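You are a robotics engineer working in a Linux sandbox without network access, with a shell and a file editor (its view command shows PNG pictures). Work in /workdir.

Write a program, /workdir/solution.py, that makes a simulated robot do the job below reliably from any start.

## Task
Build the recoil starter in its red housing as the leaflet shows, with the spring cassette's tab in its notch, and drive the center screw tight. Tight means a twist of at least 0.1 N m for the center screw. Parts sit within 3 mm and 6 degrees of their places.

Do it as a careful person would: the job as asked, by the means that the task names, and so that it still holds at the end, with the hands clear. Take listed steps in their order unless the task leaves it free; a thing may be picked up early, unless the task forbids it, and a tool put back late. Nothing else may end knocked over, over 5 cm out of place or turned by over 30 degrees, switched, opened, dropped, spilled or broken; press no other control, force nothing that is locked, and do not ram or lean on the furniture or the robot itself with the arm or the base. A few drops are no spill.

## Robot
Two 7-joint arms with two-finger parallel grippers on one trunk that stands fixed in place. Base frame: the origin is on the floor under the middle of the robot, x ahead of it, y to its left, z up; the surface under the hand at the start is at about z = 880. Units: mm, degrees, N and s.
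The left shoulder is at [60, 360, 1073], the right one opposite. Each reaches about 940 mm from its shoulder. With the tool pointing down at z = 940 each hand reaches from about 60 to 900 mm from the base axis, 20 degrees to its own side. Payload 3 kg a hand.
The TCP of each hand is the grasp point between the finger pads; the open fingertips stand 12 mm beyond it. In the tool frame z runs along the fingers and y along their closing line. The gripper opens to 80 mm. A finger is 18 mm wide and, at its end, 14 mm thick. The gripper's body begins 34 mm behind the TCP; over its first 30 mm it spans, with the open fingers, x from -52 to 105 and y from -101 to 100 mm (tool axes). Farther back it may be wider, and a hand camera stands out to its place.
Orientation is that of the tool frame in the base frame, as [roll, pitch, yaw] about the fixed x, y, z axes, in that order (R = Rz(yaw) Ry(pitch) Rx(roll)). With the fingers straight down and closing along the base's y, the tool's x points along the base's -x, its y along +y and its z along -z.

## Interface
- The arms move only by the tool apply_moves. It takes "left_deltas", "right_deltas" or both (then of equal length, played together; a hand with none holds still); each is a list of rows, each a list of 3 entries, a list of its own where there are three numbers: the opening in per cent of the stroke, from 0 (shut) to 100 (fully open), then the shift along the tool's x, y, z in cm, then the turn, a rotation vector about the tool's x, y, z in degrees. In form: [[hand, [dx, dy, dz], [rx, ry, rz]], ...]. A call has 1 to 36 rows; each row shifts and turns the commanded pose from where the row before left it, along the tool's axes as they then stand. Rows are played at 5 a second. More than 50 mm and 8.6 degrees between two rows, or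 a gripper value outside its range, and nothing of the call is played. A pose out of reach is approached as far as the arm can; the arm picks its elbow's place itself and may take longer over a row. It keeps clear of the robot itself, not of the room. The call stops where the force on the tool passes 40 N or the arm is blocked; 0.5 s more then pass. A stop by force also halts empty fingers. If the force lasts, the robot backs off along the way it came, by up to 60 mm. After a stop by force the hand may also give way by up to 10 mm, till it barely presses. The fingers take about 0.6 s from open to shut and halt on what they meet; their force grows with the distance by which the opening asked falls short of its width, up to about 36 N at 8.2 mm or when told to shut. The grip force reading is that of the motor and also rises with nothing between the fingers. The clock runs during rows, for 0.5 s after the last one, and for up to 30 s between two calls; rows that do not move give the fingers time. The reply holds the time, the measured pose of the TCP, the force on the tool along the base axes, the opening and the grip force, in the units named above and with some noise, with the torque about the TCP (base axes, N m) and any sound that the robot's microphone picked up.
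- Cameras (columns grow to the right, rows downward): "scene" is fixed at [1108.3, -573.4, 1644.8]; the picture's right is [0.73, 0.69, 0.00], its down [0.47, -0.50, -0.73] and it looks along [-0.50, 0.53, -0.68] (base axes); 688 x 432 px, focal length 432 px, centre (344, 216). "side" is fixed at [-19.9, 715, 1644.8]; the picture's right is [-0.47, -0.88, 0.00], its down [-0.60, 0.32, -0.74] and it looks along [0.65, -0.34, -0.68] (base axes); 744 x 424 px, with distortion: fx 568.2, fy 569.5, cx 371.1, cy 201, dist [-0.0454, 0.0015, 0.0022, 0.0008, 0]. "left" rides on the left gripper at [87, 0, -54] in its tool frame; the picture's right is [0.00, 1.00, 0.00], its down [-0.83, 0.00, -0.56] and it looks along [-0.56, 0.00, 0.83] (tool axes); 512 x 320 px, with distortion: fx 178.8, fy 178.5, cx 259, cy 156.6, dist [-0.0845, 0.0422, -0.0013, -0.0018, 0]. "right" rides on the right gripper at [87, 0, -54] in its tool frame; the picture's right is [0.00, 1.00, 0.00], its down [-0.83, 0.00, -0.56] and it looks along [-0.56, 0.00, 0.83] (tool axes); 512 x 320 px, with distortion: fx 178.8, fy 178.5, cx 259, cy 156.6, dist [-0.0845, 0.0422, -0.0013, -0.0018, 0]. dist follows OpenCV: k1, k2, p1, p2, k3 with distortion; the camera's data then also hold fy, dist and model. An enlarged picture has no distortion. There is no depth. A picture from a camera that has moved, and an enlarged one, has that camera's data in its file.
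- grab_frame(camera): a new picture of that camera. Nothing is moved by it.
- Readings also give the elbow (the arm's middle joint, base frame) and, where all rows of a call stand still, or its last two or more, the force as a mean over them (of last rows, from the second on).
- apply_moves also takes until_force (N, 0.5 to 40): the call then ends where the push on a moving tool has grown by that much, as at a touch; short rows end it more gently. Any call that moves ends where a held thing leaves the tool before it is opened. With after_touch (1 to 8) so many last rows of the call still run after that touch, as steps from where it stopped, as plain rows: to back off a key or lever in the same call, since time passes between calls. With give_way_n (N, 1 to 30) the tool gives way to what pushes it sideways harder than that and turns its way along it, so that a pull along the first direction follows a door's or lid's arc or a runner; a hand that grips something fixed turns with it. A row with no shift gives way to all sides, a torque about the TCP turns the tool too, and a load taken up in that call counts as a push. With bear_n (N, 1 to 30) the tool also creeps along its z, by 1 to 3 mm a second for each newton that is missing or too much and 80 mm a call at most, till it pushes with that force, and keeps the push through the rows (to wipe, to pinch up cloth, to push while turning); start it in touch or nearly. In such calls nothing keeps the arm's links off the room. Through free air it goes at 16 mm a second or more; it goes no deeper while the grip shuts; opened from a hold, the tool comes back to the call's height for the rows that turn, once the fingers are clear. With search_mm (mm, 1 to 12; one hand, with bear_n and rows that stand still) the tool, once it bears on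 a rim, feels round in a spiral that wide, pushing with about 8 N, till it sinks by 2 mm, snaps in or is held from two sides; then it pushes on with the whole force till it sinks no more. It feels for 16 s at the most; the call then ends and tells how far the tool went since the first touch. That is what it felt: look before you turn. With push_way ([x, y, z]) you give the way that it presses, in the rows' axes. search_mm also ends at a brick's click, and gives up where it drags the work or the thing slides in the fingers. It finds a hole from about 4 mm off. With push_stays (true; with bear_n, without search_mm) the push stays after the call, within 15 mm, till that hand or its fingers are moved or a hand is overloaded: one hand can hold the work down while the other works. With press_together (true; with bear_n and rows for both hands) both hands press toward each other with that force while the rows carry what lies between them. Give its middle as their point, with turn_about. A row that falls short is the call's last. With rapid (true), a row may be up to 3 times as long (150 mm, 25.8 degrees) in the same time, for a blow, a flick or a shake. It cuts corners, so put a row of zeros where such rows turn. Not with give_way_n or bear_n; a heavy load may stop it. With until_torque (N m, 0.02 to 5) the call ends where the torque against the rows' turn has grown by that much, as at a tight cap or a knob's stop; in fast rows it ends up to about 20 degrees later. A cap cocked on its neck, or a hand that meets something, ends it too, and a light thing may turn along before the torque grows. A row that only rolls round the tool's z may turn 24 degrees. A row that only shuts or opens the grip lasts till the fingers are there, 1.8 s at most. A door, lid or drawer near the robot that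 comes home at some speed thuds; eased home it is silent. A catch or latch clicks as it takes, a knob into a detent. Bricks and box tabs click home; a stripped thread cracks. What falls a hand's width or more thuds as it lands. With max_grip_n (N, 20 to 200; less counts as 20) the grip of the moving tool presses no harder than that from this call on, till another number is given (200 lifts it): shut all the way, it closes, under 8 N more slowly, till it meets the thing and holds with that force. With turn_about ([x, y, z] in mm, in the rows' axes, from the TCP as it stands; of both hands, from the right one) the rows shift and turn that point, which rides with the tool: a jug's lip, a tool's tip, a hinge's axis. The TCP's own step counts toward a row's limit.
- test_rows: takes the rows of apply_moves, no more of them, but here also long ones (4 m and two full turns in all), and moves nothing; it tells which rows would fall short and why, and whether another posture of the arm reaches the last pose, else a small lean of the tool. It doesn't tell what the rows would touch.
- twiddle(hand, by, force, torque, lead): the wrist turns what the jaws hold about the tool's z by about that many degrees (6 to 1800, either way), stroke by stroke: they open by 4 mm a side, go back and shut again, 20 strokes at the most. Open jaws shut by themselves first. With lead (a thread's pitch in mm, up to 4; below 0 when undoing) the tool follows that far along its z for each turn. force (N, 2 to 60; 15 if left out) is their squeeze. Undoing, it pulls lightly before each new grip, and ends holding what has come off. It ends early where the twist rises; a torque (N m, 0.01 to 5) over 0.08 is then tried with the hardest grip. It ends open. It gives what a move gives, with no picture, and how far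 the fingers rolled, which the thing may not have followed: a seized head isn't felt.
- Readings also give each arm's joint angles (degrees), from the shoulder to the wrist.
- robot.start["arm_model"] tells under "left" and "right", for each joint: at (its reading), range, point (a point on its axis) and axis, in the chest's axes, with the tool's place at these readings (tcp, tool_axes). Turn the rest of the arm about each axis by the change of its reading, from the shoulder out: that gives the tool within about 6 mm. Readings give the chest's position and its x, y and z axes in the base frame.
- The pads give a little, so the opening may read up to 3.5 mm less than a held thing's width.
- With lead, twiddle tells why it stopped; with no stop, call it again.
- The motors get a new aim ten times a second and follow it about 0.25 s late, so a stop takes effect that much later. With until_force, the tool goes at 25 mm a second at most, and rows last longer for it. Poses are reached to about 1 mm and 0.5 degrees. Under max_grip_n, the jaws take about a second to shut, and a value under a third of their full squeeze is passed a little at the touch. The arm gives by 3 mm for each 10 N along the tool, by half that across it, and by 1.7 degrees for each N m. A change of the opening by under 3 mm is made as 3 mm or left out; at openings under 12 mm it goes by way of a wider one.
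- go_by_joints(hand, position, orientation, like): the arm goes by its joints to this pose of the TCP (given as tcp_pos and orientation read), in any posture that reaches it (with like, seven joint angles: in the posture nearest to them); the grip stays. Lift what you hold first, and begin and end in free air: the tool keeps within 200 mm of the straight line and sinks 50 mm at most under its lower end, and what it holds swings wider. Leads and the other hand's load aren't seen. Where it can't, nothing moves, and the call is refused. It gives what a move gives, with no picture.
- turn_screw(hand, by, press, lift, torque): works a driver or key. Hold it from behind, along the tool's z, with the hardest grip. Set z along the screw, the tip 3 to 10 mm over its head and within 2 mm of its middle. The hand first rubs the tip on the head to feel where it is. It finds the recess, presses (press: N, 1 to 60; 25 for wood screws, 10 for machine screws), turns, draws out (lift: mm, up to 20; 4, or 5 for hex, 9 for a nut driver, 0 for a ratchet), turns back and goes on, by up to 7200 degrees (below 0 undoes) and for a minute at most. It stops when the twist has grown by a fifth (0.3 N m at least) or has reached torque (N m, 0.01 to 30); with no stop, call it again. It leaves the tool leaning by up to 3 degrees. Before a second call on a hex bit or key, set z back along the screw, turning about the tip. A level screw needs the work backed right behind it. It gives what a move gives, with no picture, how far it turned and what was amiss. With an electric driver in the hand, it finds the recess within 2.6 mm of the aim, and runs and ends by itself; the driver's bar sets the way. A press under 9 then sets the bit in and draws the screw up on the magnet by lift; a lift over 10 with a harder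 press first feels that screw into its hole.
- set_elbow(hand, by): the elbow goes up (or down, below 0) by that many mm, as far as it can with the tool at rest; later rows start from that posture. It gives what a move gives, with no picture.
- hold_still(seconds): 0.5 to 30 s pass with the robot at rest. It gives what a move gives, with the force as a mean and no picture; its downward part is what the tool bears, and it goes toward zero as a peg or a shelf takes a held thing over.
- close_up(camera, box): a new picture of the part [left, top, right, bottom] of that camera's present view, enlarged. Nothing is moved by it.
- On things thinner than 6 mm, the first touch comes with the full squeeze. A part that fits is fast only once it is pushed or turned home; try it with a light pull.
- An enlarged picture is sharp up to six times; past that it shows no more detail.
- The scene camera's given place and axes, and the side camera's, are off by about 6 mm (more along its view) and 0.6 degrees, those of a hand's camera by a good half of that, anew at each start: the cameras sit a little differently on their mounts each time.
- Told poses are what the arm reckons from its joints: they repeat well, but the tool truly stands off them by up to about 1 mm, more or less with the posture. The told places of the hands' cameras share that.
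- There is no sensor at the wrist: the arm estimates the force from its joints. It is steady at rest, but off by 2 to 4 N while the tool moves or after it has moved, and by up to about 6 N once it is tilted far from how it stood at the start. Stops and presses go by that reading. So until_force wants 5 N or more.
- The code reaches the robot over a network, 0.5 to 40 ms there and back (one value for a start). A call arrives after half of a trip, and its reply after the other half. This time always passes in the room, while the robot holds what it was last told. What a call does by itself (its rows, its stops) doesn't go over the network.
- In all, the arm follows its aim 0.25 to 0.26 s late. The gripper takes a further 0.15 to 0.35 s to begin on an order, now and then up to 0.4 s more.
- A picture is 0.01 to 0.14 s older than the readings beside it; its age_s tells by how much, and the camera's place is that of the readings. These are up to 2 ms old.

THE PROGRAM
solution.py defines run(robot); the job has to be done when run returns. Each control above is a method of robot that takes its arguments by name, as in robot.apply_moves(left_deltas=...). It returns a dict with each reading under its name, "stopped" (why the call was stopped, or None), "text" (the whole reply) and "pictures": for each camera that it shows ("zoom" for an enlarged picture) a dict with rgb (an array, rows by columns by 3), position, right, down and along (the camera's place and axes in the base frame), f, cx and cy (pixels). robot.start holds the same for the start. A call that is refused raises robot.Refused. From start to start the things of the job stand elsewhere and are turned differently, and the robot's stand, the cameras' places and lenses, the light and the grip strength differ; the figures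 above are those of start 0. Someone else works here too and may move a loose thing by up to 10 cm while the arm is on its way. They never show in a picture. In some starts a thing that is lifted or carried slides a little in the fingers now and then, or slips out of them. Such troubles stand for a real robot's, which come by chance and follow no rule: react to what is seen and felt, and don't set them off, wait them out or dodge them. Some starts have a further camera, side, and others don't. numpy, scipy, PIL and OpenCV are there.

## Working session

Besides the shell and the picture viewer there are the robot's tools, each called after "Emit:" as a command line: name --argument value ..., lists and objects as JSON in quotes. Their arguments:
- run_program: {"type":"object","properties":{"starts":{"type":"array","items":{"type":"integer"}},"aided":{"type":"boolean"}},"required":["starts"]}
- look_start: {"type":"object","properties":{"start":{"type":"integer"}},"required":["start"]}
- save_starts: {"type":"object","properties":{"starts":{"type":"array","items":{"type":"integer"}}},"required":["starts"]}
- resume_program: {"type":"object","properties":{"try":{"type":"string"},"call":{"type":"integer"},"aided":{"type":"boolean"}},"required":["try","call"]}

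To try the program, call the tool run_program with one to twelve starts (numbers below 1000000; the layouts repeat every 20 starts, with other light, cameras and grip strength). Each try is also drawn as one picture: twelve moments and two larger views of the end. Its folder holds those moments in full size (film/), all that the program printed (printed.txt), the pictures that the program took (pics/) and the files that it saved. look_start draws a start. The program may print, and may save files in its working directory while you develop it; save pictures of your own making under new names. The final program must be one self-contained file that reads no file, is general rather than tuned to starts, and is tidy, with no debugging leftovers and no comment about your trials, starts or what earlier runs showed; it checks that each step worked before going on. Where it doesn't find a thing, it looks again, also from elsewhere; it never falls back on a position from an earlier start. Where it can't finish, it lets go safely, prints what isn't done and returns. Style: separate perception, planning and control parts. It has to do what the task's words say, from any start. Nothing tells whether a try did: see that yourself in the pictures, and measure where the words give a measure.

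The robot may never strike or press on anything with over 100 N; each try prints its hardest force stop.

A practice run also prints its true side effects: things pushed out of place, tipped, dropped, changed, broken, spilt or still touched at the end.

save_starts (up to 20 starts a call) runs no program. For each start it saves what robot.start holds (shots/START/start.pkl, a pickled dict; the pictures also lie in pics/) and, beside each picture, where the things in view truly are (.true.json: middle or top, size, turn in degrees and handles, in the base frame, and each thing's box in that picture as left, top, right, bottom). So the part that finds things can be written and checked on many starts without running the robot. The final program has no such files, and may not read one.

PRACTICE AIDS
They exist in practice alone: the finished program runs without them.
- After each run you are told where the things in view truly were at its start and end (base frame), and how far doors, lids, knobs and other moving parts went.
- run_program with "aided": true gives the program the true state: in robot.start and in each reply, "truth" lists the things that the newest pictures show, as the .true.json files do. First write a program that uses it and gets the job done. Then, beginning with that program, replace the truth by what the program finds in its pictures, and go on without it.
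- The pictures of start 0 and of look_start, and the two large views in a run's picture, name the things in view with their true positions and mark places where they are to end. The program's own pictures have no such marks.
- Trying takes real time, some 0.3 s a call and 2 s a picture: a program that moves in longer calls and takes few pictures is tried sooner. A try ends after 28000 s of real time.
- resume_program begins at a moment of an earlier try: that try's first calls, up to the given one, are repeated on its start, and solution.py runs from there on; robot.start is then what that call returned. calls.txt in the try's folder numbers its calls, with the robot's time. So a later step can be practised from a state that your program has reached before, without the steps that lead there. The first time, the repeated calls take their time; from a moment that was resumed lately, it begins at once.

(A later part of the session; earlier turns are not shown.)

```bash
cd /workdir; cat dev/src/e_control.py | sed -n 1,330p
```

```text
# ---------------------------------------------------------------------------
# Control: the arms, and the steps of the job
# ---------------------------------------------------------------------------

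ATTEMPTS = 10
LIKELY = 0.3      # a wide view's likeness that is worth a closer look
PLAUSIBLE = 0.42  # the support at which a thing may be what is looked for
DISTINCT = 0.56   # the support that no look-alike reaches
CERTAIN = 0.5     # the support at which a thing that is followed is believed to be there
FAINT = 0.35      # below this support, it is not where it was expected
ASIDES = (-55, 55)
OUT_OF_REACH = 'out of reach'
PECKS = np.vstack([np.zeros(3), 0.7 * heading(np.array([0, 120, 240])), 1.3 * heading(np.array([60, 180, 300]))])


class Setback(Exception):
    """Something went wrong that another attempt may mend."""


class Unfinished(Exception):
    """The job cannot go on."""


class Body:
    """The robot, with the newest of each of its readings."""

    def __init__(self, robot):
        self.robot, self.readings = robot, dict(robot.start)

    def call(self, control, **arguments):
        try:
            reply = getattr(self.robot, control)(**arguments)
        except self.robot.Refused as refusal:
            raise Setback(f'{control} was refused: {refusal}') from refusal
        self.readings.update(reply)
        return reply


@dataclass
class Hold:
    """What a hand holds: its pose in the tool frame, the opening on it, and where it came from."""
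    item: Item
    frame: np.ndarray
    opening: float
    source: np.ndarray


class Arm:
    """One arm with its gripper and its camera."""

    def __init__(self, body, side):
        self.body, self.side = body, side
        self.lens = body.robot.start['pictures'][side]
        self.told_mount = inverse(self.pose) @ camera_pose(self.lens)
        self.mount, self.white = self.told_mount, None
        self.aim, self.gap, self.hold = self.pose, self.opening, None

    def reading(self, name):
        return self.body.readings[f'{self.side}_{name}']

    @property
    def pose(self):
        turn = Rotation.from_euler('xyz', self.reading('orientation'), degrees=True)
        return pose(self.reading('tcp_pos'), turn.as_rotvec(degrees=True))

    @property
    def opening(self):
        return self.reading('opening')

    def row(self, shift=(0, 0, 0), turn=(0, 0, 0)):
        return [float(min(100, 100 * self.gap / FULL_OPENING)), [float(v) / 10 for v in shift], [float(v) for v in turn]]

    def play(self, rows, end=None, **options):
        """Plays rows that lead to this end and tells why they stopped, if they did; a lost load is a setback."""
        reply = self.body.call('apply_moves', **{f'{self.side}_deltas': rows}, **options)
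        end = self.aim if end is None else end
        short, off = OUT_OF_REACH in reply['text'], max(difference(end, self.pose)) > 4
        stopped = reply['stopped'] or (OUT_OF_REACH if short and off else None)
        self.aim = self.pose if stopped or short or off or 'bear_n' in options else end
        if self.hold and (self.opening < self.hold.opening - 4 or 'left the tool' in (stopped or '')):
            item, self.hold = self.hold.item, None
            item.pose = None
            item.whereabouts = origin(self.pose)
            raise Setback(f'the {item.part.name} slipped out of the fingers')
        return stopped

    def move(self, *tools, step=40.0, swing=8.0, **options):
        """Goes through these tool poses in straight lines; the step and the swing are per row."""
        while tools:
            tools = [tool for leg in zip((self.aim, *tools), tools) for tool in between(*leg, step, swing)]
            chunk, tools = tools[:36], tools[36:]
            changes = [inverse(start) @ end for start, end in zip((self.aim, *chunk), chunk)]
            stopped = self.play([self.row(origin(change), turn_of(change)) for change in changes], chunk[-1], **options)
            if stopped:
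                return stopped
        return None

    def shift(self, offset, **options):
        return self.move(shifted(self.aim, offset), **options)

    def rise(self, height):
        """Goes straight up by this much, however hard the tool was pushed down before."""
        tool = shifted(self.pose, height * UP)
        for _ in range(3):
            if origin(self.pose)[2] < origin(tool)[2] - 4:
                self.move(tool, step=2)

    def settle(self, tool, point=FINGERTIP * UP):
        """Goes to a pose and works off the error at one point of the tool.

        Each correction comes with a small rise, which frees the joints' friction.
        """
        if self.move(tool, step=5, until_force=15):
            self.shift(5 * UP)
            raise Setback(f'the {self.side} hand met something')
        for _ in range(5):
            miss, turn = point_in(tool, point) - point_in(self.pose, point), turn_of(tool @ inverse(self.pose))
            if length(miss[:2]) < 0.25 and abs(miss[2]) < 0.6 and length(turn) < 0.6:
                break
            better = shifted(turned(self.aim, 0.7 * turn * (length(turn) > 0.3), point_in(self.aim, point)), 0.7 * miss)
            self.move(shifted(better, 3 * UP), better)
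        if difference(self.pose, tool)[0] > 3:
            raise Setback(f'the {self.side} hand did not get to its place')
        self.aim = tool

    def grip(self, gap):
        """Opens or shuts the fingers and waits till they stand still."""
        self.gap = gap
        for _ in range(4):
            before = self.opening
            self.play([self.row()] * 3)
            if abs(self.opening - before) < 0.3 or abs(self.opening - gap) < 1:
                break

    def pause(self):
        """Stands still for a moment, and so notices a lost load."""
        self.play([self.row()])

    def release(self, gap):
        self.hold = None
        self.grip(gap)

    def twiddle(self, turns, lead):
        """Turns what stands between the fingers; tells whether it became too hard."""
        reply = self.body.call('twiddle', hand=self.side, by=float(360 * turns), lead=lead, force=15)
        self.aim, self.gap = self.pose, self.opening
        return 'too hard' in reply['text']

    @property
    def torque(self):
        """The twist on the hand about the vertical."""
        return self.reading('moment')[2]

    def picture(self, point, radius):
        """An enlarged picture of what is round a point."""
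        local = point_in(inverse(self.pose @ self.mount), point)
        flat = np.clip(local[:2] / max(local[2], 20), -1.3, 1.3)
        k1, k2 = self.lens.get('dist', (0, 0))[:2]
        centre = [self.lens['cx'], self.lens['cy']] + self.lens['f'] * flat * (1 + k1 * flat @ flat + k2 * (flat @ flat) ** 2)
        size = np.array(self.lens['rgb'].shape[1::-1])
        half = size / 2 * np.clip(2 * radius * self.lens['f'] * np.hypot(1, flat[1]) / max(local[2], 20) / size[1], 1 / 6, 1)
        centre = np.clip(centre, half, size - half)
        box = [int(round(value)) for value in (*(centre - half), *(centre + half))]
        return self.body.call('close_up', camera=self.side, box=box)['pictures']['zoom']

    @property
    def fingers(self):
        """The fingers, as things that block a view."""
        return [(finger_shape(self.opening), self.pose @ FINGER_AXES)]

    def view(self, point, radius):
        picture = self.picture(point, radius)
        return View(picture, camera_pose(picture) @ inverse(self.told_mount) @ self.mount, self.white, self.fingers)

    def calibrate(self):
        """Learns from the fingers how the camera sits; tells whether they showed well."""
        pictures, openings = [], []
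        for gap, sides in ((76, (-44, 44)), (18, (0,))):
            self.grip(gap)
            pictures += [self.picture(point_in(self.pose, (0, side, 2)), 16.5) for side in sides]
            openings += [self.opening] * len(sides)
        self.mount, self.white, support = calibrate(pictures, openings, self.told_mount)
        self.gap = FULL_OPENING
        return support > CERTAIN


class Crew:
    """Both arms, on routes over the kit and out of each other's way."""

    def __init__(self, robot):
        self.body, self.bench = Body(robot), Bench()
        self.planner = Planner(robot.start, self.bench)
        self.arms = {side: Arm(self.body, side) for side in self.planner.reach}

    def reach(self, arm):
        return self.planner.reach[arm.side]

    def other(self, arm):
        return next(other for other in self.arms.values() if other is not arm)

    def nearer(self, point):
        return self.arms[self.planner.nearer_arm(point)]

    def cross(self, arm, tool):
        """Rises, crosses over to a tool pose and sinks to it; tells why it stopped, if it did."""
        load = placed(arm.hold.frame, arm.hold.item.part.shape.hull) if arm.hold else np.zeros((0, 3))
        route = self.reach(arm).route(arm.aim, tool, self.bench.top + 10, load)
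        pace = {'step': 25, 'swing': 5} if arm.hold else {}
        for leg, options in ((route[:1], {'step': 15}), (route[1:-1], pace), (route[-1:], {'step': 10})):
            stopped = sum(difference(arm.aim, leg[-1])) > 1.5 and arm.move(*leg, **options)
            if stopped:
                return stopped
        return None

    def travel(self, arm, tool, alone=True):
        """Goes to a tool pose; where the arm falls short, it draws in and goes on from there."""
        if alone:
            self.park(self.other(arm))
        for _ in range(3):
            stopped = self.cross(arm, tool)
            if stopped != OUT_OF_REACH:
                break
            arm.move(self.reach(arm).within(shifted(arm.aim, 10 * UP), 30), step=10)
        if stopped:
            arm.shift(30 * UP, step=5)
            raise Setback(f'the {arm.side} hand was stopped on its way')

    def park(self, arm):
        place = self.planner.parking(arm.side)
        if difference(arm.aim, place)[0] > 30:
            self.travel(arm, place, alone=False)


class Scout:
    """Moves the cameras about, and keeps the bench's poses up to date."""

    def __init__(self, crew):
        self.crew, self.bench, self.planner = crew, crew.bench, crew.planner

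    def calibrate(self):
        for arm in self.crew.arms.values():
            for yaw, lean in ((0, -30), (40, -10), (-40, -10)):
                self.crew.travel(arm, pointing_down(origin(self.planner.parking(arm.side)), yaw, lean), alone=False)
                if arm.calibrate():
                    break

    def views(self, arm, point, radii, height=CLEAR_HEIGHT + FINGERTIP, asides=ASIDES):
        """Views of a point, of each radius, from each side."""
        views = []
        for aside in np.subtract(asides, self.planner.beyond(point, SIDE_ROOM - np.ptp(asides) / 2)):
            self.crew.travel(arm, self.crew.reach(arm).viewpoint(point, self.bench.level + height, aside))
            views += [arm.view(point, radius) for radius in radii]
        return views

    def overview(self, spot):
        return self.views(self.crew.nearer(spot), spot, [130], LOOKOUT_HEIGHT, [0])[0]

    def examine(self, item, frame, tidy):
        """Has a close look at what seems to be the item in this pose."""
        part, middle = item.part, point_in(frame, item.part.shape.middle)
        views = self.views(self.crew.nearer(middle), middle, [min(part.shape.radius + 15, 115)])
        found = identify(part, tidy, views, frame, self.bench.besides(item), self.bench.ground)
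        if part is HOUSING:
            found.pose = oriented_housing(views, found.pose)
        if any(length(mirage - middle) < part.shape.radius + 20 for mirage in item.mirages):
            found.support -= 0.15
        return found

    def pick_out(self, item, views, tidy):
        """Examines what looks most like the item in these wide views; returns the best fit."""
        bench, best = self.bench, Fit(None, 0.0)
        guesses = [pair for view in views for pair in guess(item.part, tidy, view, bench.table, bench.besides(item), bench.ground)
                   if pair[1] > LIKELY and self.planner.in_reach(origin(pair[0]))]
        for frame, _ in sorted(guesses, key=lambda pair: -pair[1])[:6]:
            with suppress(Setback):
                best = max(best, self.examine(item, frame, tidy))
            if best.support > DISTINCT:
                break
        return best

    def search(self, item, spots, tidy=False):
        """Looks over these spots until the item is found; the longer that takes, the less support will do."""
        item.pose, best = None, Fit(None, 0.0)
        for count, spot in enumerate(spots):
            with suppress(Setback):
                best = max(best, self.pick_out(item, [self.overview(spot)], tidy))
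            if best.support > max(DISTINCT - 0.025 * count, PLAUSIBLE):
                item.pose = best.pose
                return
        trouble, item.mirages = Setback if item.mirages else Unfinished, []
        raise trouble(f'the {item.part.name} is nowhere to be seen')

    def locate(self, item):
        """Finds the item where it was last seen, or else round about."""
        if item.pose is not None:
            item.whereabouts = item.middle
            found = self.examine(item, item.pose, item.untouched)
            stayed = length(point_in(found.pose, item.part.shape.middle) - item.middle) < 4
            if found.support > (PLAUSIBLE if stayed else DISTINCT):
                item.pose = found.pose
                return
        self.search(item, self.planner.lookouts(origin(self.bench.housing.pose) if item.whereabouts is None else item.whereabouts))

    def survey(self):
        """Finds the housing, and then what lies beside it, from large to small."""
        picture = self.crew.body.robot.start['pictures']['scene']
        hints = guess(HOUSING, True, View(picture, camera_pose(picture), np.full(3, 200)), TABLE_HEIGHT, [], [])
        spots = [origin(frame) for frame, _ in hints if self.planner.in_reach(origin(frame))]
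        self.search(self.bench.housing, spots[:2] + self.planner.lookouts(self.planner.straight_ahead), True)
        views = [self.overview(origin(self.bench.housing.pose) + side * 200 * Y) for side in (1, -1)]
        for item in sorted(self.bench.items[1:], key=lambda item: -item.part.shape.radius):
            found = self.pick_out(item, views, True)
            item.pose = found.pose if found.support > PLAUSIBLE else None
        self.bench.share_out_pawls()

    def refit_base(self, item, views, frame):
        """Measures what the item sits on or is to sit on, with the item in this pose."""
        base, others = item.base, [*self.bench.besides(item.base, item), (item.part.shape, frame)]
        found = track(base.part.shape, views, levelled(base.pose), others, (1.5, 1.5, 0.3, 1.5 * bool(base.part.period)))
        if found.support > FAINT:
            self.bench.update_assembly(base, found.pose)

    def inspect(self, item):
        """Measures an item that was put on its seat, and what it sits on; tells whether it showed there."""
        part, housing, views = item.part, self.bench.housing, []
        for aside in ASIDES:
            pair = self.views(self.crew.nearer(item.middle), item.middle, (part.shape.radius + 10, 88), asides=[aside])
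            align(pair, HOUSING.shape, housing.pose, self.bench.besides(housing))
```

```bash
cd /workdir; cat dev/src/e_control.py | sed -n 330,650p
```

```text
            align(pair, HOUSING.shape, housing.pose, self.bench.besides(housing))
            views += pair
        if item.base is not housing:
            self.refit_base(item, views, item.pose)
        others = self.bench.besides(item)
        found = track(part.at_rest(item.pose), views, item.pose, others, (1.5, 2, 2, 3 * bool(part.period)))
        found = respun(part, views, found, others)
        item.pose = found.pose
        return found.support > CERTAIN

    def measure_held(self, arm, views, slack):
        item = arm.hold.item
        found = track(item.part.shape, views, arm.pose @ arm.hold.frame, self.bench.besides(item), slack)
        if found.support > FAINT:
            arm.hold.frame = inverse(arm.pose) @ found.pose

    def measure_fit(self, arm):
        """With an item held over its seat, measures both."""
        item = arm.hold.item
        frame = arm.pose @ arm.hold.frame
        views = [arm.view(origin(frame), max(item.part.shape.radius + 8, 22)),
                 arm.view(item.base.middle * [1, 1, 0] + origin(item.goal(frame)) * UP, min(item.base.part.shape.radius + 5, 85))]
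        self.measure_held(arm, views, (1.2, 1, 2, 2 * (item.part.period > 0)))
        self.refit_base(item, views, arm.pose @ arm.hold.frame)

    def measure_bit(self, arm):
        """With the other hand's camera, measures the held driver's tip against the screw's head."""
        helper, plate, screw = self.crew.other(arm), self.bench.plate, self.bench.screw
        frame, views = arm.pose @ arm.hold.frame, []
        for tool in self.planner.side_views(helper.side, screw.middle):
            self.crew.travel(helper, tool, alone=False)
            views.append(helper.view(origin(frame) + 8 * UP, 38))
            align(views[-1:], PLATE.shape, plate.pose, [(SCREW.standing, screw.pose)])
            align(views[-1:], SCREW.standing, screw.pose, [], 0.3)
        bit = track(DRIVER.shape, views, frame, [], (4, 2, 1.5, 0))
        if bit.support < FAINT:
            raise Setback('the bit does not show over the screw')
        pads = point_in(frame, DRIVING_JAW.point)
        frame = turned(frame, swing(origin(frame) - pads, origin(bit.pose) - pads), pads)
        arm.hold.frame = inverse(arm.pose) @ moved_to(frame, origin(bit.pose))


class Builder:
    """The steps of the job."""

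    def __init__(self, robot):
        self.crew = Crew(robot)
        self.bench, self.planner, self.scout = self.crew.bench, self.crew.planner, Scout(self.crew)

    def steps(self):
        """What is to be done, in order: its name and the method that does it."""
        return [('find the kit', self.find_kit),
                *((f'fit the {item.part.name}', partial(self.fit, item)) for item in self.bench.steps),
                ('run the screw in', self.run_in),
                ('drive the screw tight', self.tighten),
                ('put the screwdriver back', self.put_driver_back)]

    def persist(self, step):
        for _ in range(ATTEMPTS):
            try:
                return step()
            except Setback as setback:
                print(f'Trying again: {setback}.')
                self.let_go()
        raise Unfinished('too many attempts went wrong')

    def let_go(self):
        """Puts back whatever a hand still holds or, failing that, lays it down where the hand is."""
        for arm in self.crew.arms.values():
            with suppress(Setback):
                if arm.hold:
                    self.set_down(arm, arm.hold.source)
            with suppress(Setback):
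                if arm.hold:
                    arm.shift((self.bench.table - lowest(arm.hold.item.part.shape, arm.pose @ arm.hold.frame)) * UP,
                              step=3, until_force=6)
                    self.release(arm)

    def withdraw(self):
        self.let_go()
        for arm in self.crew.arms.values():
            with suppress(Setback):
                self.crew.park(arm)

    def find_kit(self):
        self.scout.calibrate()
        self.scout.survey()

    def close_on(self, arm, item, frame, plan, away, others):
        """From a short way off: a last look at the item, then the fingers go round it and shut.

        Returns the item's pose as seen.
        """
        part = item.part
        views = [arm.view(point_in(frame, part.shape.middle), min(part.shape.radius + 10, 100))]
        seen = track(part.at_rest(frame), views, frame, others, (1.2, 0.7, 0.5, 2 * (part.period > 0)))
        if seen.support < FAINT or difference(seen.pose, frame)[0] > 6 + part.shape.radius / 25:
            item.mirages.append(point_in(frame, part.shape.middle))
            raise Setback(f'the {part.name} is no longer where it was')
        tool = seen.pose @ plan.grasp
        item.refused.append(tool)
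        arm.settle(shifted(tool, 14 * away))
        stopped = arm.move(tool, step=2, until_force=8)
        if not stopped or difference(arm.pose, tool)[0] < 3:
            if stopped:
                arm.shift(away)
            arm.grip(0)
            if -plan.shrink < arm.opening - plan.width < 2:
                item.refused, item.mirages = [], []
                return seen.pose
            arm.grip(plan.width + SPARE)
        arm.shift(15 * away, step=4)
        raise Setback(f'the fingers did not get a hold on the {part.name}')

    def take(self, item, plan):
        """Picks the item up as planned; returns the arm."""
        arm = self.crew.arms[plan.side]
        arm.gap, away = plan.width + SPARE, way_out(item.pose @ plan.grasp)
        self.crew.travel(arm, shifted(item.pose @ plan.grasp, APPROACH * away))
        frame = self.close_on(arm, item, item.pose, plan, away, self.bench.besides(item))
        arm.hold = Hold(item, inverse(arm.pose) @ frame, arm.opening, frame)
        item.pose, item.seated, item.home = None, False, frame if item.home is None else item.home
        arm.shift(16 * UP, step=4)
        return arm

    def pass_on(self, giver, plan):
        """Holds the item out for the other hand, which takes it over; returns that arm."""
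        hold, taker, onward = giver.hold, self.crew.other(giver), plan.onward
        shape = hold.item.part.shape
        self.crew.travel(giver, plan.goal @ inverse(hold.frame))
        self.scout.measure_held(giver, [giver.view(point_in(plan.goal, shape.middle), shape.radius + 10)], (1.2, 1.2, 3, 3))
        frame = giver.pose @ hold.frame
        tool, taker.gap = frame @ onward.grasp, onward.width + SPARE
        self.crew.travel(taker, tool @ pose(-STAND_OFF * UP), alone=False)
        try:
            taker.move(tool @ pose(-APPROACH * UP), step=12)
            giver.pause()
            frame = self.close_on(taker, hold.item, frame, onward, -axis(tool), giver.fingers)
        except Setback:
            taker.move(tool @ pose(-STAND_OFF * UP), step=12)
            raise
        upright = moved_to(onward.goal, origin(hold.source))
        upright = shifted(upright, (lowest(shape, hold.source) - lowest(shape, upright)) * UP)
        taker.hold = Hold(hold.item, inverse(taker.pose) @ frame, taker.opening, upright)
        giver.release(plan.width + SPARE)
        giver.move(giver.aim @ pose(-20 * UP), step=4)
        giver.move(giver.aim @ pose(-STAND_OFF * UP), step=15)
        return taker

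    def release(self, arm):
        """Opens a little and rises off the item."""
        item = arm.hold.item
        item.pose, item.refused = arm.pose @ arm.hold.frame, []
        arm.release(arm.hold.opening + 7)
        arm.shift(15 * UP, step=4)

    def set_down(self, arm, frame):
        tool = frame @ inverse(arm.hold.frame)
        self.crew.travel(arm, shifted(tool, 18 * UP))
        arm.settle(shifted(tool, 14 * UP))
        arm.move(shifted(tool, -4 * UP), step=2, until_force=6)
        self.release(arm)

    def lay_out(self, item):
        """Lays the item out in the open; tells whether there was a way to."""
        plan = self.planner.removal(item)
        if plan:
            self.set_down(self.take(item, plan), plan.goal)
        return plan is not None

    def push_clear(self, item):
        """Pushes the item toward the open with shut fingers; tells whether there was a way to."""
        plan = self.planner.nudge(item)
        if plan is None:
            return False
        arm, start = self.crew.arms[plan.side], item.pose @ plan.grasp
        arm.gap = plan.width
        self.crew.travel(arm, shifted(start, APPROACH * UP))
        arm.settle(shifted(start, 14 * UP))
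        if arm.move(start, step=2, until_force=8):
            arm.shift(UP)
        arm.move(plan.goal @ plan.grasp, step=3, until_force=10)
        arm.shift(15 * UP, step=4)
        item.pose, item.whereabouts, item.refused = None, origin(plan.goal), []
        return True

    def fetch(self, item, planning):
        """Finds the item and picks it up, after moving it if it lies badly; returns the arm and the plan."""
        for _ in range(4):
            self.scout.locate(item)
            if len(item.refused) > 2 and self.push_clear(item):
                continue
            plan = planning(item)
            if plan:
                return self.take(item, plan), plan
            if not (self.lay_out(item) or self.push_clear(item)):
                raise Unfinished(f'the {item.part.name} cannot be taken as it lies')
        raise Setback(f'the {item.part.name} still lies badly')

    def push_home(self, arm, goal):
        """Pushes the held item down, afresh from where it catches while that helps; returns how proud it stays."""
        heights = [origin(arm.pose @ arm.hold.frame)[2] - origin(goal)[2]]
        for _ in range(3):
            stopped = arm.shift(-(heights[-1] + 3.5) * UP, step=1.5, until_force=8)
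            heights.append(origin(arm.pose @ arm.hold.frame)[2] - origin(goal)[2])
            if not stopped or heights[-1] < 2 or heights[-2] - heights[-1] < 4:
                break
        return heights[-1]

    def insert(self, arm, goal):
        """Lines the held item up over its seat and pushes it home."""
        item = arm.hold.item
        self.crew.travel(arm, shifted(goal @ inverse(arm.hold.frame), (item.part.entry + 7) * UP))
        for count, peck in enumerate(PECKS):
            self.scout.measure_fit(arm)
            goal = item.goal(arm.pose @ arm.hold.frame)
            tool = shifted(goal @ inverse(arm.hold.frame), peck)
            arm.settle(shifted(tool, (item.part.entry + 3) * UP), origin(arm.hold.frame))
            proud = self.push_home(arm, goal)
            if proud < min(0.55 * item.part.entry, 2 + count / 2):
                arm.move(shifted(item.goal(goal, exact=True) @ inverse(arm.hold.frame), max(proud, 0) * UP), step=1)
                return
            arm.move(shifted(tool, (item.part.entry + 7) * UP), step=4)
        raise Setback(f'the {item.part.name} does not go in')

    def fit(self, item):
        """Brings one part to its seat and checks that it sits there."""
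        arm, plan = self.fetch(item, self.planner.delivery)
        if plan.onward:
            arm, plan = self.pass_on(arm, plan), plan.onward
        self.insert(arm, plan.goal)
        self.release(arm)
        item.seated = True
        item.seated = self.scout.inspect(item) and item.sits()
        if not item.seated:
            raise Setback(f'the {item.part.name} does not sit in its place')

    def run_in(self):
        """Turns the screw down with the fingers."""
        arm = self.crew.nearer(self.bench.screw.middle)
        for _ in range(8):
            arm.gap = SCREW.jaws[0].width + SPARE
            self.crew.travel(arm, shifted(self.planner.over_screw(arm.side), 14 * UP))
            self.scout.refit_base(self.bench.screw, [arm.view(self.bench.plate.middle, 32)], self.bench.screw.pose)
            left, tool = self.bench.thread_left, self.planner.over_screw(arm.side)
            arm.settle(shifted(tool, 7 * UP))
            arm.move(tool, step=2, until_force=8)
            hard = arm.twiddle(min(left / PITCH + 0.7, 2.7), PITCH)
            arm.shift(12 * UP, step=4)
            self.bench.screw.pose = shifted(self.bench.screw.pose, -min(left, 2.7 * PITCH) * UP)
            if not self.scout.inspect(self.bench.screw):
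                raise Setback('the screw does not show in its hole')
            if self.bench.thread_left < (1.0 if hard else 0.3):
                return
        raise Unfinished('the screw does not run in')

    def tighten(self):
        arm, plan = self.fetch(self.bench.driver, lambda driver: self.planner.driving(driver.pose))
        for _ in range(8):
            self.stand_on_screw(arm, plan.goal)
            if self.stroke(arm):
                self.crew.park(self.crew.other(arm))
                return
        raise Setback('the screw does not get tight')

    def stand_on_screw(self, arm, goal):
        """Sets the held driver upright, with its tip on the middle of the screw's head."""
        self.crew.travel(arm, shifted(goal @ inverse(arm.hold.frame), 14 * UP), alone=False)
        for _ in range(4):
            self.scout.measure_bit(arm)
            miss = origin(goal) - origin(arm.pose @ arm.hold.frame)
            arm.settle(shifted(goal @ inverse(arm.hold.frame), 5 * UP), origin(arm.hold.frame))
            if length(miss[:2]) < 1.2:
                break
        arm.shift(-12 * UP, step=1, until_force=6)

    def stroke(self, arm):
        """Turns the driver on under a light push and lifts it off; tells whether the screw was tight."""
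        tip, down = origin(arm.hold.frame).tolist(), (-UP @ arm.pose[:3, :3]).tolist()

        def turn(angle):
            rows = [arm.row(turn=np.multiply(down, angle / 4))] * 4 + [arm.row()] * 2
            arm.play(rows, turn_about=tip, bear_n=10, push_way=down)
            return arm.torque

        idle = loaded = turn(0)
        for _ in range(round(STROKE / 6)):
            loaded = turn(6)
            if loaded > idle + 2.2 * TIGHT:
                break
        turn(-6)
        arm.rise(15)
        return loaded - arm.torque > TIGHT

    def put_driver_back(self):
        driver = self.bench.driver
        self.let_go()
        for _ in range(3):
            self.scout.locate(driver)
            if driver.at_home():
                return
            arm, plan = self.fetch(driver, self.planner.homing)
            self.set_down(arm, plan.goal)
        raise Unfinished('the screwdriver does not stay in its place')


def run(robot):
    builder = Builder(robot)
    steps = builder.steps()
    try:
        while steps:
            builder.persist(steps[0][1])
            del steps[0]
        print('The starter is built and its screw is tight.')
    except Unfinished as reason:
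        print(f'Stopped: {reason}. Not done: {", ".join(name for name, _ in steps)}.')
    finally:
        builder.withdraw()
```

```bash
cd /workdir; cat dev/src/b_models.py | sed -n 1,260p; cat dev/ev.sh; cat dev/hooks.py
```

```text
# ---------------------------------------------------------------------------
# Models of the hand and of the parts
# ---------------------------------------------------------------------------

FINGERTIP = 12.0
FULL_OPENING = 80.0
FINGER_AXES = pose(turn=np.full(3, 120 / np.sqrt(3)))  # has its z along the tool's x


def finger_shape(opening):
    """Both fingers at an opening, as the hand camera sees them, in FINGER_AXES."""
    solids, edges = [], []
    for side in (-1, 1):
        def at(x, outward, z):
            return side * (opening / 2 + outward), z, x

        for corners in ([(0, -5.3), (0, 9.8), (14.2, 9.8), (14.2, -5.3)], [(8.2, -5.3), (15, -5.3), (36, -34), (20, -34)]):
            solids.append(Prism([at(0, *corner)[:2] for corner in corners], -8.6, 8.6))
        for start, end, count in (((8.7, 9.39, -5.37), (8.7, 9.39, 8), 12),
                                  ((8.7, 14.32, -5.37), (8.7, 14.28, 8), 8),
                                  ((8.7, 2, 9.67), (8.7, 13, 9.89), 10),
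                                  ((8.7, 1.5, -5.37), (8.7, 7.5, -5.37), 6),
                                  ((8.7, 8.01, -5.37), (-8.7, 8.01, -5.37), 10),
                                  ((-8.7, 1, -5.39), (-8.7, 7, -5.47), 8)):
            edges.append(line(at(*start), at(*end), count))
    return Shape(solids, edges)


def lattice(*values):
    return np.array(list(itertools.product(*values)), float)


def finger_points(opening):
    """Points all over both fingers, in the tool frame."""
    layers = [(7, 0, 12, FINGERTIP), *((8.7, 0, 14, z) for z in (10, 5, 0, -5)),
              (9.4, 9, 19, -10), (10, 11, 24, -15), (10.5, 14, 29, -21), (11, 18, 34, -28)]
    one = np.vstack([lattice(np.linspace(-half, half, 5), np.linspace(inner, outer, 3), (z,))
                     for half, inner, outer, z in layers]) + Y * opening / 2
    return np.vstack([one, one * [1, -1, 1]])


PALM = Shape([box((-52, 52), (-100, 100), (-95, -34)), box((52, 105), (-30, 30), (-80, -38)), Round(60, -220, -95)])
PALM_POINTS = np.vstack([lattice(np.linspace(-52, 52, 7), np.linspace(-100, 100, 11), (-34,)),
                         lattice((70, 88, 105), (-30, 0, 30), (-40,)),
                         lattice((-55, 0, 55), (-100, -50, 0, 50, 100), (-64,)),
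                         lattice((-60, 0, 60), (-60, 0, 60), (-110, -160, -210))])


EARS = {angle: heading(angle)[:2] * 81.9 for angle in (0, 120, 240)}
PULL_HANDLE = heading(60) * 105 + heading(150) * np.linspace(-25, 25, 9)[:, None] + 20 * UP


def housing_shape():
    """The origin is under the post, on the board; the notch faces -x."""
    post = Round(7.9, 5, 47)
    pull = Prism((heading(60) * [[98], [113], [113], [98]] + heading(150) * [[-35], [-35], [35], [35]])[:, :2], 5, 32)
    solids = [Round(74.9, 0, 5), Round(74.9, 5, 33.9, 71.2), Round(32.5, 5, 8.85, 28.6), post, Round(5, 46, 51.8), pull]
    edges = [circle(74.9, 33.9, 60), circle(71.2, 33.9, 60, (-1, 1)), circle(4.3, 52.15, 16), circle(3.05, 52.15, 12, (-1, 1)),
             circle(28.56, 8.85, 24, (-1, 1), arc=(-165, 165)), circle(32.5, 8.85, 24, arc=(-165, 165))]
    for angle, centre in EARS.items():
        solids += [Round(9.9, 30, 33.75, centre=centre), Round(3.5, 0, 38, centre=centre)]
        edges.append(circle(9.9, 33.75, 14, centre=centre, arc=(angle - 100, angle + 100)))
    for angle in range(0, 360, 15):
        edges += [line(*(heading(angle + side) * [[41.96], [64.91]] + 5.45 * UP), 2) for side in (-3.24, 3.24)]
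        edges += [circle(radius, 5.45, 1, (0, 1), arc=(angle - 1, angle + 1)) for radius in (41.96, 64.91)]
    return Shape(solids, edges, [(post, 8)])


def cassette_shape():
    """The tab points along -x."""
    case, tab = Round(27.9, 0, 9.4, 8.6), box((-37.4, -26), (-4.85, 4.85), (0, 7.8))
    edges = [circle(27.87, 9.7, 40), circle(27.87, 0, 30, (1, -1)), circle(25.16, 10.1, 50, (0, 1)),
             circle(10.07, 10.1, 20, (0, 1)), upright(tab, 0, 3), upright(tab, 3, 3),
             outline(tab, tab.high, 1, 1.2, (0, 2, 3)), outline(tab, tab.low, -1, 1.2, (0, 2, 3))]
    return Shape([case, tab], edges, [(case, 4)])


PAWL_HOLE = np.array([8.16, 18.92])


def reel_shape():
    ribs = [box(side * np.array(x), side * np.array(y), (22.75, 26.8))
            for side in (-1, 1) for x, y in (((-1, 9.2), (-26.8, -24.6)), ((7, 12), (-13.3, -11.1)))]
    solids = [Round(57.9, 0, 13.3, 8.3), Round(28.9, 13.3, 22.75, 8.3), *ribs]
    edges = [circle(57.9, 13.3, 80), circle(28.9, 22.75, 40), circle(8.32, 22.75, 20, (-1, 1))]
    return Shape(solids, edges + [circle(3.64, 22.75, 20, (-1, 1), side * PAWL_HOLE) for side in (-1, 1)])


def collar_shape():
    tube = Round(11.44, 0, 9.3, 8.59)
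    edges = [circle(10.94, 9.67, 32), circle(9.13, 9.67, 28, (-1, 1)), circle(11.44, 0.3, 32, (1, -1)), circle(8.59, 0.3, 24, (-1, -1))]
    return Shape([tube], edges, [(tube, 6)])


def pawl_shape(with_pin):
    """The origin is where the pin leaves the body; the blade points along x."""
    heel, pin = Round(4.6, 0, 9.05), Round(3.5, -6.75, 0)
    blade = Prism([(0, -4.6), (24.95, -4.35), (19, 3.5), (0, 4.6)], 0, 9.05)
    edges = [upright(blade, 1, 6), upright(blade, 2, 4)]
    for z, side in ((0, -1), (9.05, 1)):
        edges += [circle(4.6, z, 10, (1, side), arc=(90, 270)), outline(blade, z, side, 1.9, (0, 1, 2))]
    if with_pin:
        return Shape([heel, blade, pin], edges + [circle(3.5, -6.75, 14, (1, -1))], [(heel, 6), (pin, 6)])
    return Shape([heel, blade], edges, [(heel, 6)])


def plate_shape():
    hub = Round(12.9, 2.3, 10.6, 3.9)
    edges = [circle(26.9, 2, 60), circle(26.9, 0, 30, (0, -1)), circle(12.9, 10.9, 36), circle(3.95, 10.9, 16, (-1, 1))]
    return Shape([Round(26.9, 0, 2), hub], edges, [(hub, 4)])


def screw_shape(with_shank):
    """The origin is at the tip."""
    head, shank = Round(5.38, 13.7, 17.3), Round(3, 0, 13.7)
    edges = [circle(4.39, 17.8, 24), circle(5.38, 13.7, 24, (1, -1))]
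    if with_shank:
        return Shape([head, shank], edges + [circle(3, 0.4, 14, (1, -1))], [(head, 4), (shank, 10)])
    return Shape([head], edges, [(head, 4)])


def driver_shape():
    """The origin is at the tip; z runs up the shaft."""
    flanks = [(Round(2.9, 4, 14.7), 10), (Round(2.7, 14.7, 100), 16), (Round(12.5, 106, 124), 8),
              (Round(15.3, 138, 146), 2), (Round(16.1, 156, 194), 14)]
    solids = [Round(2.4, 0.8, 100), Round(11.8, 101, 205), Round(15.3, 140, 200)]
    edges = [circle(1, 0.6, 6, (1, -1)), circle(2.6, 14.75, 8, (1, 0)), circle(12.1, 125.6, 20, (1, 0)), circle(15.9, 191.3, 24, (1, 0))]
    return Shape(solids, edges, flanks)


BOARD_THICKNESS = 9.0
# The board that the housing is pegged to, with its rack and the screwdriver's rails, in the housing's frame.
JOB_BOARD = Shape([box((-112, 112), (-345, 345), (-BOARD_THICKNESS, 0)), box((-18.5, 18.5), (-270.5, -129.5), (0, 13)),
                   box((-94, -91), (-204, -133), (0, 4.5)), box((-57, -54), (-204, -133), (0, 4.5))])
TABLE = Shape([box((-700, 700), (-1200, 1200), (-60, -BOARD_THICKNESS))])
# A hand also keeps from under the housing's ears, and from beyond the board's ends, where tall things may stand.
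KEEP_OUT = Shape([*(Round(10, 0, 34, centre=centre) for centre in EARS.values()),
                  *(box((-200, 200), span, (20, 400)) for span in ((405, 600), (-600, -405)))])
# What is pushed about on the reel must not get over the gap round it.
REEL_GAP = Shape([Round(72, 5, 60, 56)])


# Colours are judged against the fingers' white, by the logarithms of red over
# green, of green over blue and of green itself.

def red(redness, yellowness, lightness):
    return redness > 0.45


def green(redness, yellowness, lightness):
    return (redness < -0.15) & (yellowness > 0.12)


def yellow(redness, yellowness, lightness):
    return (yellowness > 0.27 + 1.05 * redness) & (redness > -0.06) & (redness < 0.5)


def deep_yellow(redness, yellowness, lightness):
    """Counts more, the deeper it is than the wood in a glare."""
    return yellow(redness, yellowness, lightness) * np.clip((yellowness - 1.05 * redness - 0.2) / 0.4, 0, 1)


def grey(redness, yellowness, lightness):
    return (np.abs(redness) < 0.13) & (np.abs(yellowness) < 0.16)


def silver(redness, yellowness, lightness):
    return grey(redness, yellowness, lightness) & (lightness > -0.6)


def cool_grey(redness, yellowness, lightness):
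    """Counts more, the cooler it is than the wood in a glare."""
    return grey(redness, yellowness, lightness) * (lightness > -1) * np.exp(-10 * np.maximum(redness + yellowness, 0))


def ivory(redness, yellowness, lightness):
    return (redness > -0.03) & (redness < 0.16) & (yellowness > -0.02) & (yellowness < 0.22) & (lightness > -0.75)


def steel(redness, yellowness, lightness):
    return (np.abs(redness) < 0.16) & (yellowness < 0.16)


def black(redness, yellowness, lightness):
    """Counts less where it glares."""
    return steel(redness, yellowness, lightness) * np.clip(-lightness / 0.5, 0, 1)


def bright_steel(redness, yellowness, lightness):
    """Counts more, the lighter and bluer it is than black plastic."""
    return steel(redness, yellowness, lightness) * np.exp(np.minimum(lightness - 3 * yellowness, 0))


def handle_colours(*tones):
    return green(*tones) | grey(*tones)


@dataclass(eq=False)
class Jaw:
    """A way to pinch a part."""
    point: tuple        # between the pads
    direction: tuple    # of closing; None is any across the part's axis
    width: float
    lean: float = 180   # how far the tool may lean from that axis
    cost: float = 0     # if it holds less well than another


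@dataclass(eq=False)
class Part:
    """A kind of thing, and what the program knows about it."""
    name: str
    shape: Shape
    colour: object
    period: float        # it is the same after this turn about z; 0 if it is round
    rests: list          # its own directions that may point up when it lies about
    jaws: list = ()
    entry: float = 0     # how far it slides in its fit until it is seated
    standing: Shape = None  # what shows of it when it stands upright, if that needs a hole
    mark: tuple = None   # colour, middle and radius of the patch by which it is spotted from afar

    def __post_init__(self):
        self.mark = self.mark or (self.colour, self.shape.middle, self.shape.radius)

    @property
    def bare_rests(self):
        """The rests that need no hole."""
        return self.rests[1:] if self.standing else self.rests

    def at_rest(self, frame):
        """What shows of the part when it rests in this pose."""
        return self.standing if self.standing and tilt_of(frame) < 10 else self.shape


HOUSING = Part('housing', housing_shape(), red, 360, [UP], mark=(red, (0, 0, 20), 75))
CASSETTE = Part('spring cassette', cassette_shape(), steel, 360, [UP, -UP],
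                [Jaw((0, 0, 8), None, 56), Jaw((0, 0, 1.5), None, 56, cost=4)], 47, mark=(bright_steel, (0, 0, 8), 25))
REEL = Part('rope reel', reel_shape(), black, 180, [UP], [Jaw((0, 0, 20.5), None, 57.8)], 37)
COLLAR = Part('friction collar', collar_shape(), ivory, 0, [UP, X],
              [Jaw((0, 0, 8), None, 22.9), Jaw((10, 0, 4.8), UP, 9.6)], 14)
PAWL = Part('pawl', pawl_shape(True), yellow, 360, [UP, Y, -Y, -UP],
            [Jaw((10.2, -2.1, 7), heading(-10), 30, 30), Jaw((14, 0, 4.5), UP, 9.1), Jaw((0, 0, -4.5), None, 7),
             Jaw((14, 0, 8), Y, 8.6, cost=8)], 8,
            pawl_shape(False), mark=(deep_yellow, (9, 0, 4), 10))
PLATE = Part('friction plate', plate_shape(), yellow, 0, [UP, -UP],
             [Jaw((0, 0, 9), None, 25.8), Jaw((0, 0, 1), None, 53.8, cost=4)], 4, mark=(deep_yellow, (0, 0, 5), 27))
SCREW = Part('center screw', screw_shape(True), silver, 0, [UP, X + 0.17 * UP, -UP],
             [Jaw((0, 0, 16), None, 10.8), Jaw((0, 0, 4), None, 6)], 8, screw_shape(False), mark=(cool_grey, (0, 0, 15), 6))
DRIVER = Part('screwdriver', driver_shape(), handle_colours, 0, [X + 0.05 * UP], [Jaw((0, 0, 168), None, 32.5)],
              mark=(green, (0, 0, 113), 12))

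DRIVING_JAW = Jaw((0, 0, 168), None, 32.5, 50)

PLATE_TOP = 10.9
HEAD_UNDERSIDE, HEAD_TOP = 13.7, 17.8
PITCH = 1.0
ev () 
{ 
    awk -F'[[ ]' -v a=$2 -v b=$3 '$2>=a && $2<=b' runs/$1/events.txt | sed -E 's/stopped in row ([0-9]+) \((left|right) hand\): the force on the tool changed.*/touch row \1/; s/ +/ /g' | cut -c1-170
}


# ---- dev hooks ----
import pickle, time, traceback
np.set_printoptions(suppress=True, linewidth=190, precision=1)
LOG = []; EVENTS = []; _STATE = {'t': 0, 'n': 0}
def _v(T): return None if T is None else np.r_[origin(T), turn_of(T)].round(1).tolist()
def note(*a):
    line = f"[{_STATE['n']} {_STATE['t']:.0f}s] " + ' '.join(str(x) for x in a); EVENTS.append(line)
def _wrap(owner, name, after):
    old = getattr(owner, name) if isinstance(owner, type) else owner[name]
    def new(*a, **k):
        t0 = time.process_time()
        r = old(*a, **k); after(r, time.process_time() - t0, *a, **k); return r
    if isinstance(owner, type): setattr(owner, name, new)
    else: owner[name] = new
def _call(r, dt, body, control, **k):
    _STATE['t'] = r.get('time_s', _STATE['t']); _STATE['n'] += 1
    extra = [l[:130] for l in r['text'].split('\n') if not l.startswith(('left_', 'right_', 'chest', 'time_s', 'left joints', 'right joints'))]
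    if extra and control != 'close_up': note('   !', control, extra)
    if control == 'close_up': _STATE['truth'] = [t for t in r.get('truth', []) if 'size' in t]
_wrap(Body, 'call', _call)
def _view(v, dt, arm, point, radius):
    import sys
    f = sys._getframe(2); tags = []
    while f and len(tags) < 8:
        if f.f_code.co_name not in ('new', '<listcomp>', 'views'): tags.append(f.f_code.co_name)
        f = f.f_back
    v.index = len(LOG)
    LOG.append(dict(jpg=cv2.imencode('.png', v.rgb.astype(np.uint8))[1], f=v.focal, centre=v.centre, camera=v.camera, white=v.white, tool=v.blinds[0][1] @ inverse(FINGER_AXES), opening=arm.opening,
                    side=arm.side, tags=tags, truth=_STATE.get('truth'), n=_STATE['n'], point=point, held=arm.hold and (arm.hold.item.part.name, arm.hold.frame)))
_wrap(Arm, 'view', _view)
_NAMES = {id(s): p.name + k for p in (HOUSING, CASSETTE, REEL, COLLAR, PAWL, PLATE, SCREW, DRIVER) for s, k in ((p.shape, ''), (p.standing, '*')) if s}
FITS = []
def _fitnote(kind):
    def after(r, dt, what, *a, **k):
        import sys
        if kind == 'identify': a = a[1:]
        views, frame, others, *a = a
        if kind != 'identify' and sys._getframe(2).f_code.co_name in ('track', 'identify', 'respun', 'likeliest'): return
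        name = what.name if isinstance(what, Part) else _NAMES[id(what)]
        FITS.append(dict(kind=kind, name=name, views=[v.index for v in views], frame=frame, others=[(_NAMES.get(id(s)), f) for s, f in others], args=() if kind == 'identify' else a, pose=r.pose, support=r.support, caller=sys._getframe(2).f_code.co_name))
        note(f'  #{len(FITS) - 1}', kind, name, sys._getframe(2).f_code.co_name, f'sup {r.support:.2f}', _v(r.pose), 'd', np.r_[origin(r.pose) - origin(frame), turn_of(r.pose @ inverse(frame))], f'{dt:.1f}s')
    return after
for _k in ('identify', 'track', 'refine'): _wrap(globals(), _k, _fitnote(_k))
_wrap(globals(), 'guess', lambda r, dt, part, tidy, view, *a: note('  guess', part.name, getattr(view, 'index', 'scene'), [(origin(f).round().tolist(), round(float(tilt_of(f))), round(float(s), 2)) for f, s in r[:3]], f'{dt:.1f}s'))
_wrap(globals(), 'calibrate', lambda r, dt, *a: note('calibrate', f'sup {r[2]:.2f}', r[1], _v(inverse(a[2]) @ r[0]), f'{dt:.1f}s'))
_wrap(Arm, 'settle', lambda r, dt, arm, tool, point=FINGERTIP * UP: note('    settled', point_in(arm.pose, point) - point_in(tool, point), turn_of(arm.pose @ inverse(tool))))
_wrap(Arm, 'grip', lambda r, dt, arm, gap: gap == 0 and note('    grip', arm.opening))
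_wrap(Arm, 'play', lambda r, dt, arm, rows, *a, **k: 'bear_n' in k and note('    torque', arm.torque, 'yaw', azimuth(axis(arm.pose)).round(), 'tip', origin(arm.pose @ arm.hold.frame)))
_wrap(Builder, 'stroke', lambda r, dt, b, arm: note('STROKE', r, arm.torque, origin(arm.pose @ arm.hold.frame)))
_wrap(Builder, 'insert', lambda r, dt, b, arm, goal: note('INSERTED', arm.hold.item.part.name, origin(arm.pose @ arm.hold.frame) - origin(arm.hold.item.goal(arm.pose @ arm.hold.frame)), arm.reading('force')))
_wrap(Item, 'sits', lambda r, dt, item: item.base and note('SITS', item.part.name, r, _v(inverse(item.goal(item.pose)) @ item.pose)))
_print = print
def print(*a): note('PRINT', *a); _print(f"[{_STATE['n']} {_STATE['t']:.0f}s]", *a)
_run = run
def run(robot):
    try: _run(robot)
    except Exception: note(traceback.format_exc()); _print(traceback.format_exc()[-900:])
    finally:
        pickle.dump(dict(views=LOG, fits=FITS), open('log.pkl', 'wb')); open('events.txt', 'w').write('\n'.join(EVENTS) + '\n')
def _tr(pl, item, r):
    if r is None: return None
    s = (r.side, r.width, _v(r.grasp), 'cost', round(float(r.cost), 1), 'goal', _v(r.goal), 'twist', pl.reach[r.side].twist(r.goal @ r.grasp).round())
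    return s + (('ONWARD', _tr(pl, item, r.onward)) if r.onward else ())
for _k in ('delivery', 'homing', 'nudge', 'removal'): _wrap(Planner, _k, lambda r, dt, pl, item, *a, _k=_k: note(_k.upper(), item.part.name, _tr(pl, item, r), f'{dt:.1f}s'))
_wrap(Builder, 'pass_on', lambda r, dt, *a: note('PASSED', r.side, r.opening))
_wrap(Builder, 'take', lambda r, dt, b, item, plan: note('TAKEN', item.part.name, r.side, np.round(r.reading('joint angles')), 'tilt', tilt_of(r.hold.source).round()))
_print0 = print
def print(*a):
    if 'on purpose' in str(a): note('PRINT', *a)
    else: _print0(*a)
_wrap(Builder, 'fetch', lambda r, dt, b, item, planning: item.part is DRIVER and note('FETCHED', _tr(b.planner, item, r[1])))
```

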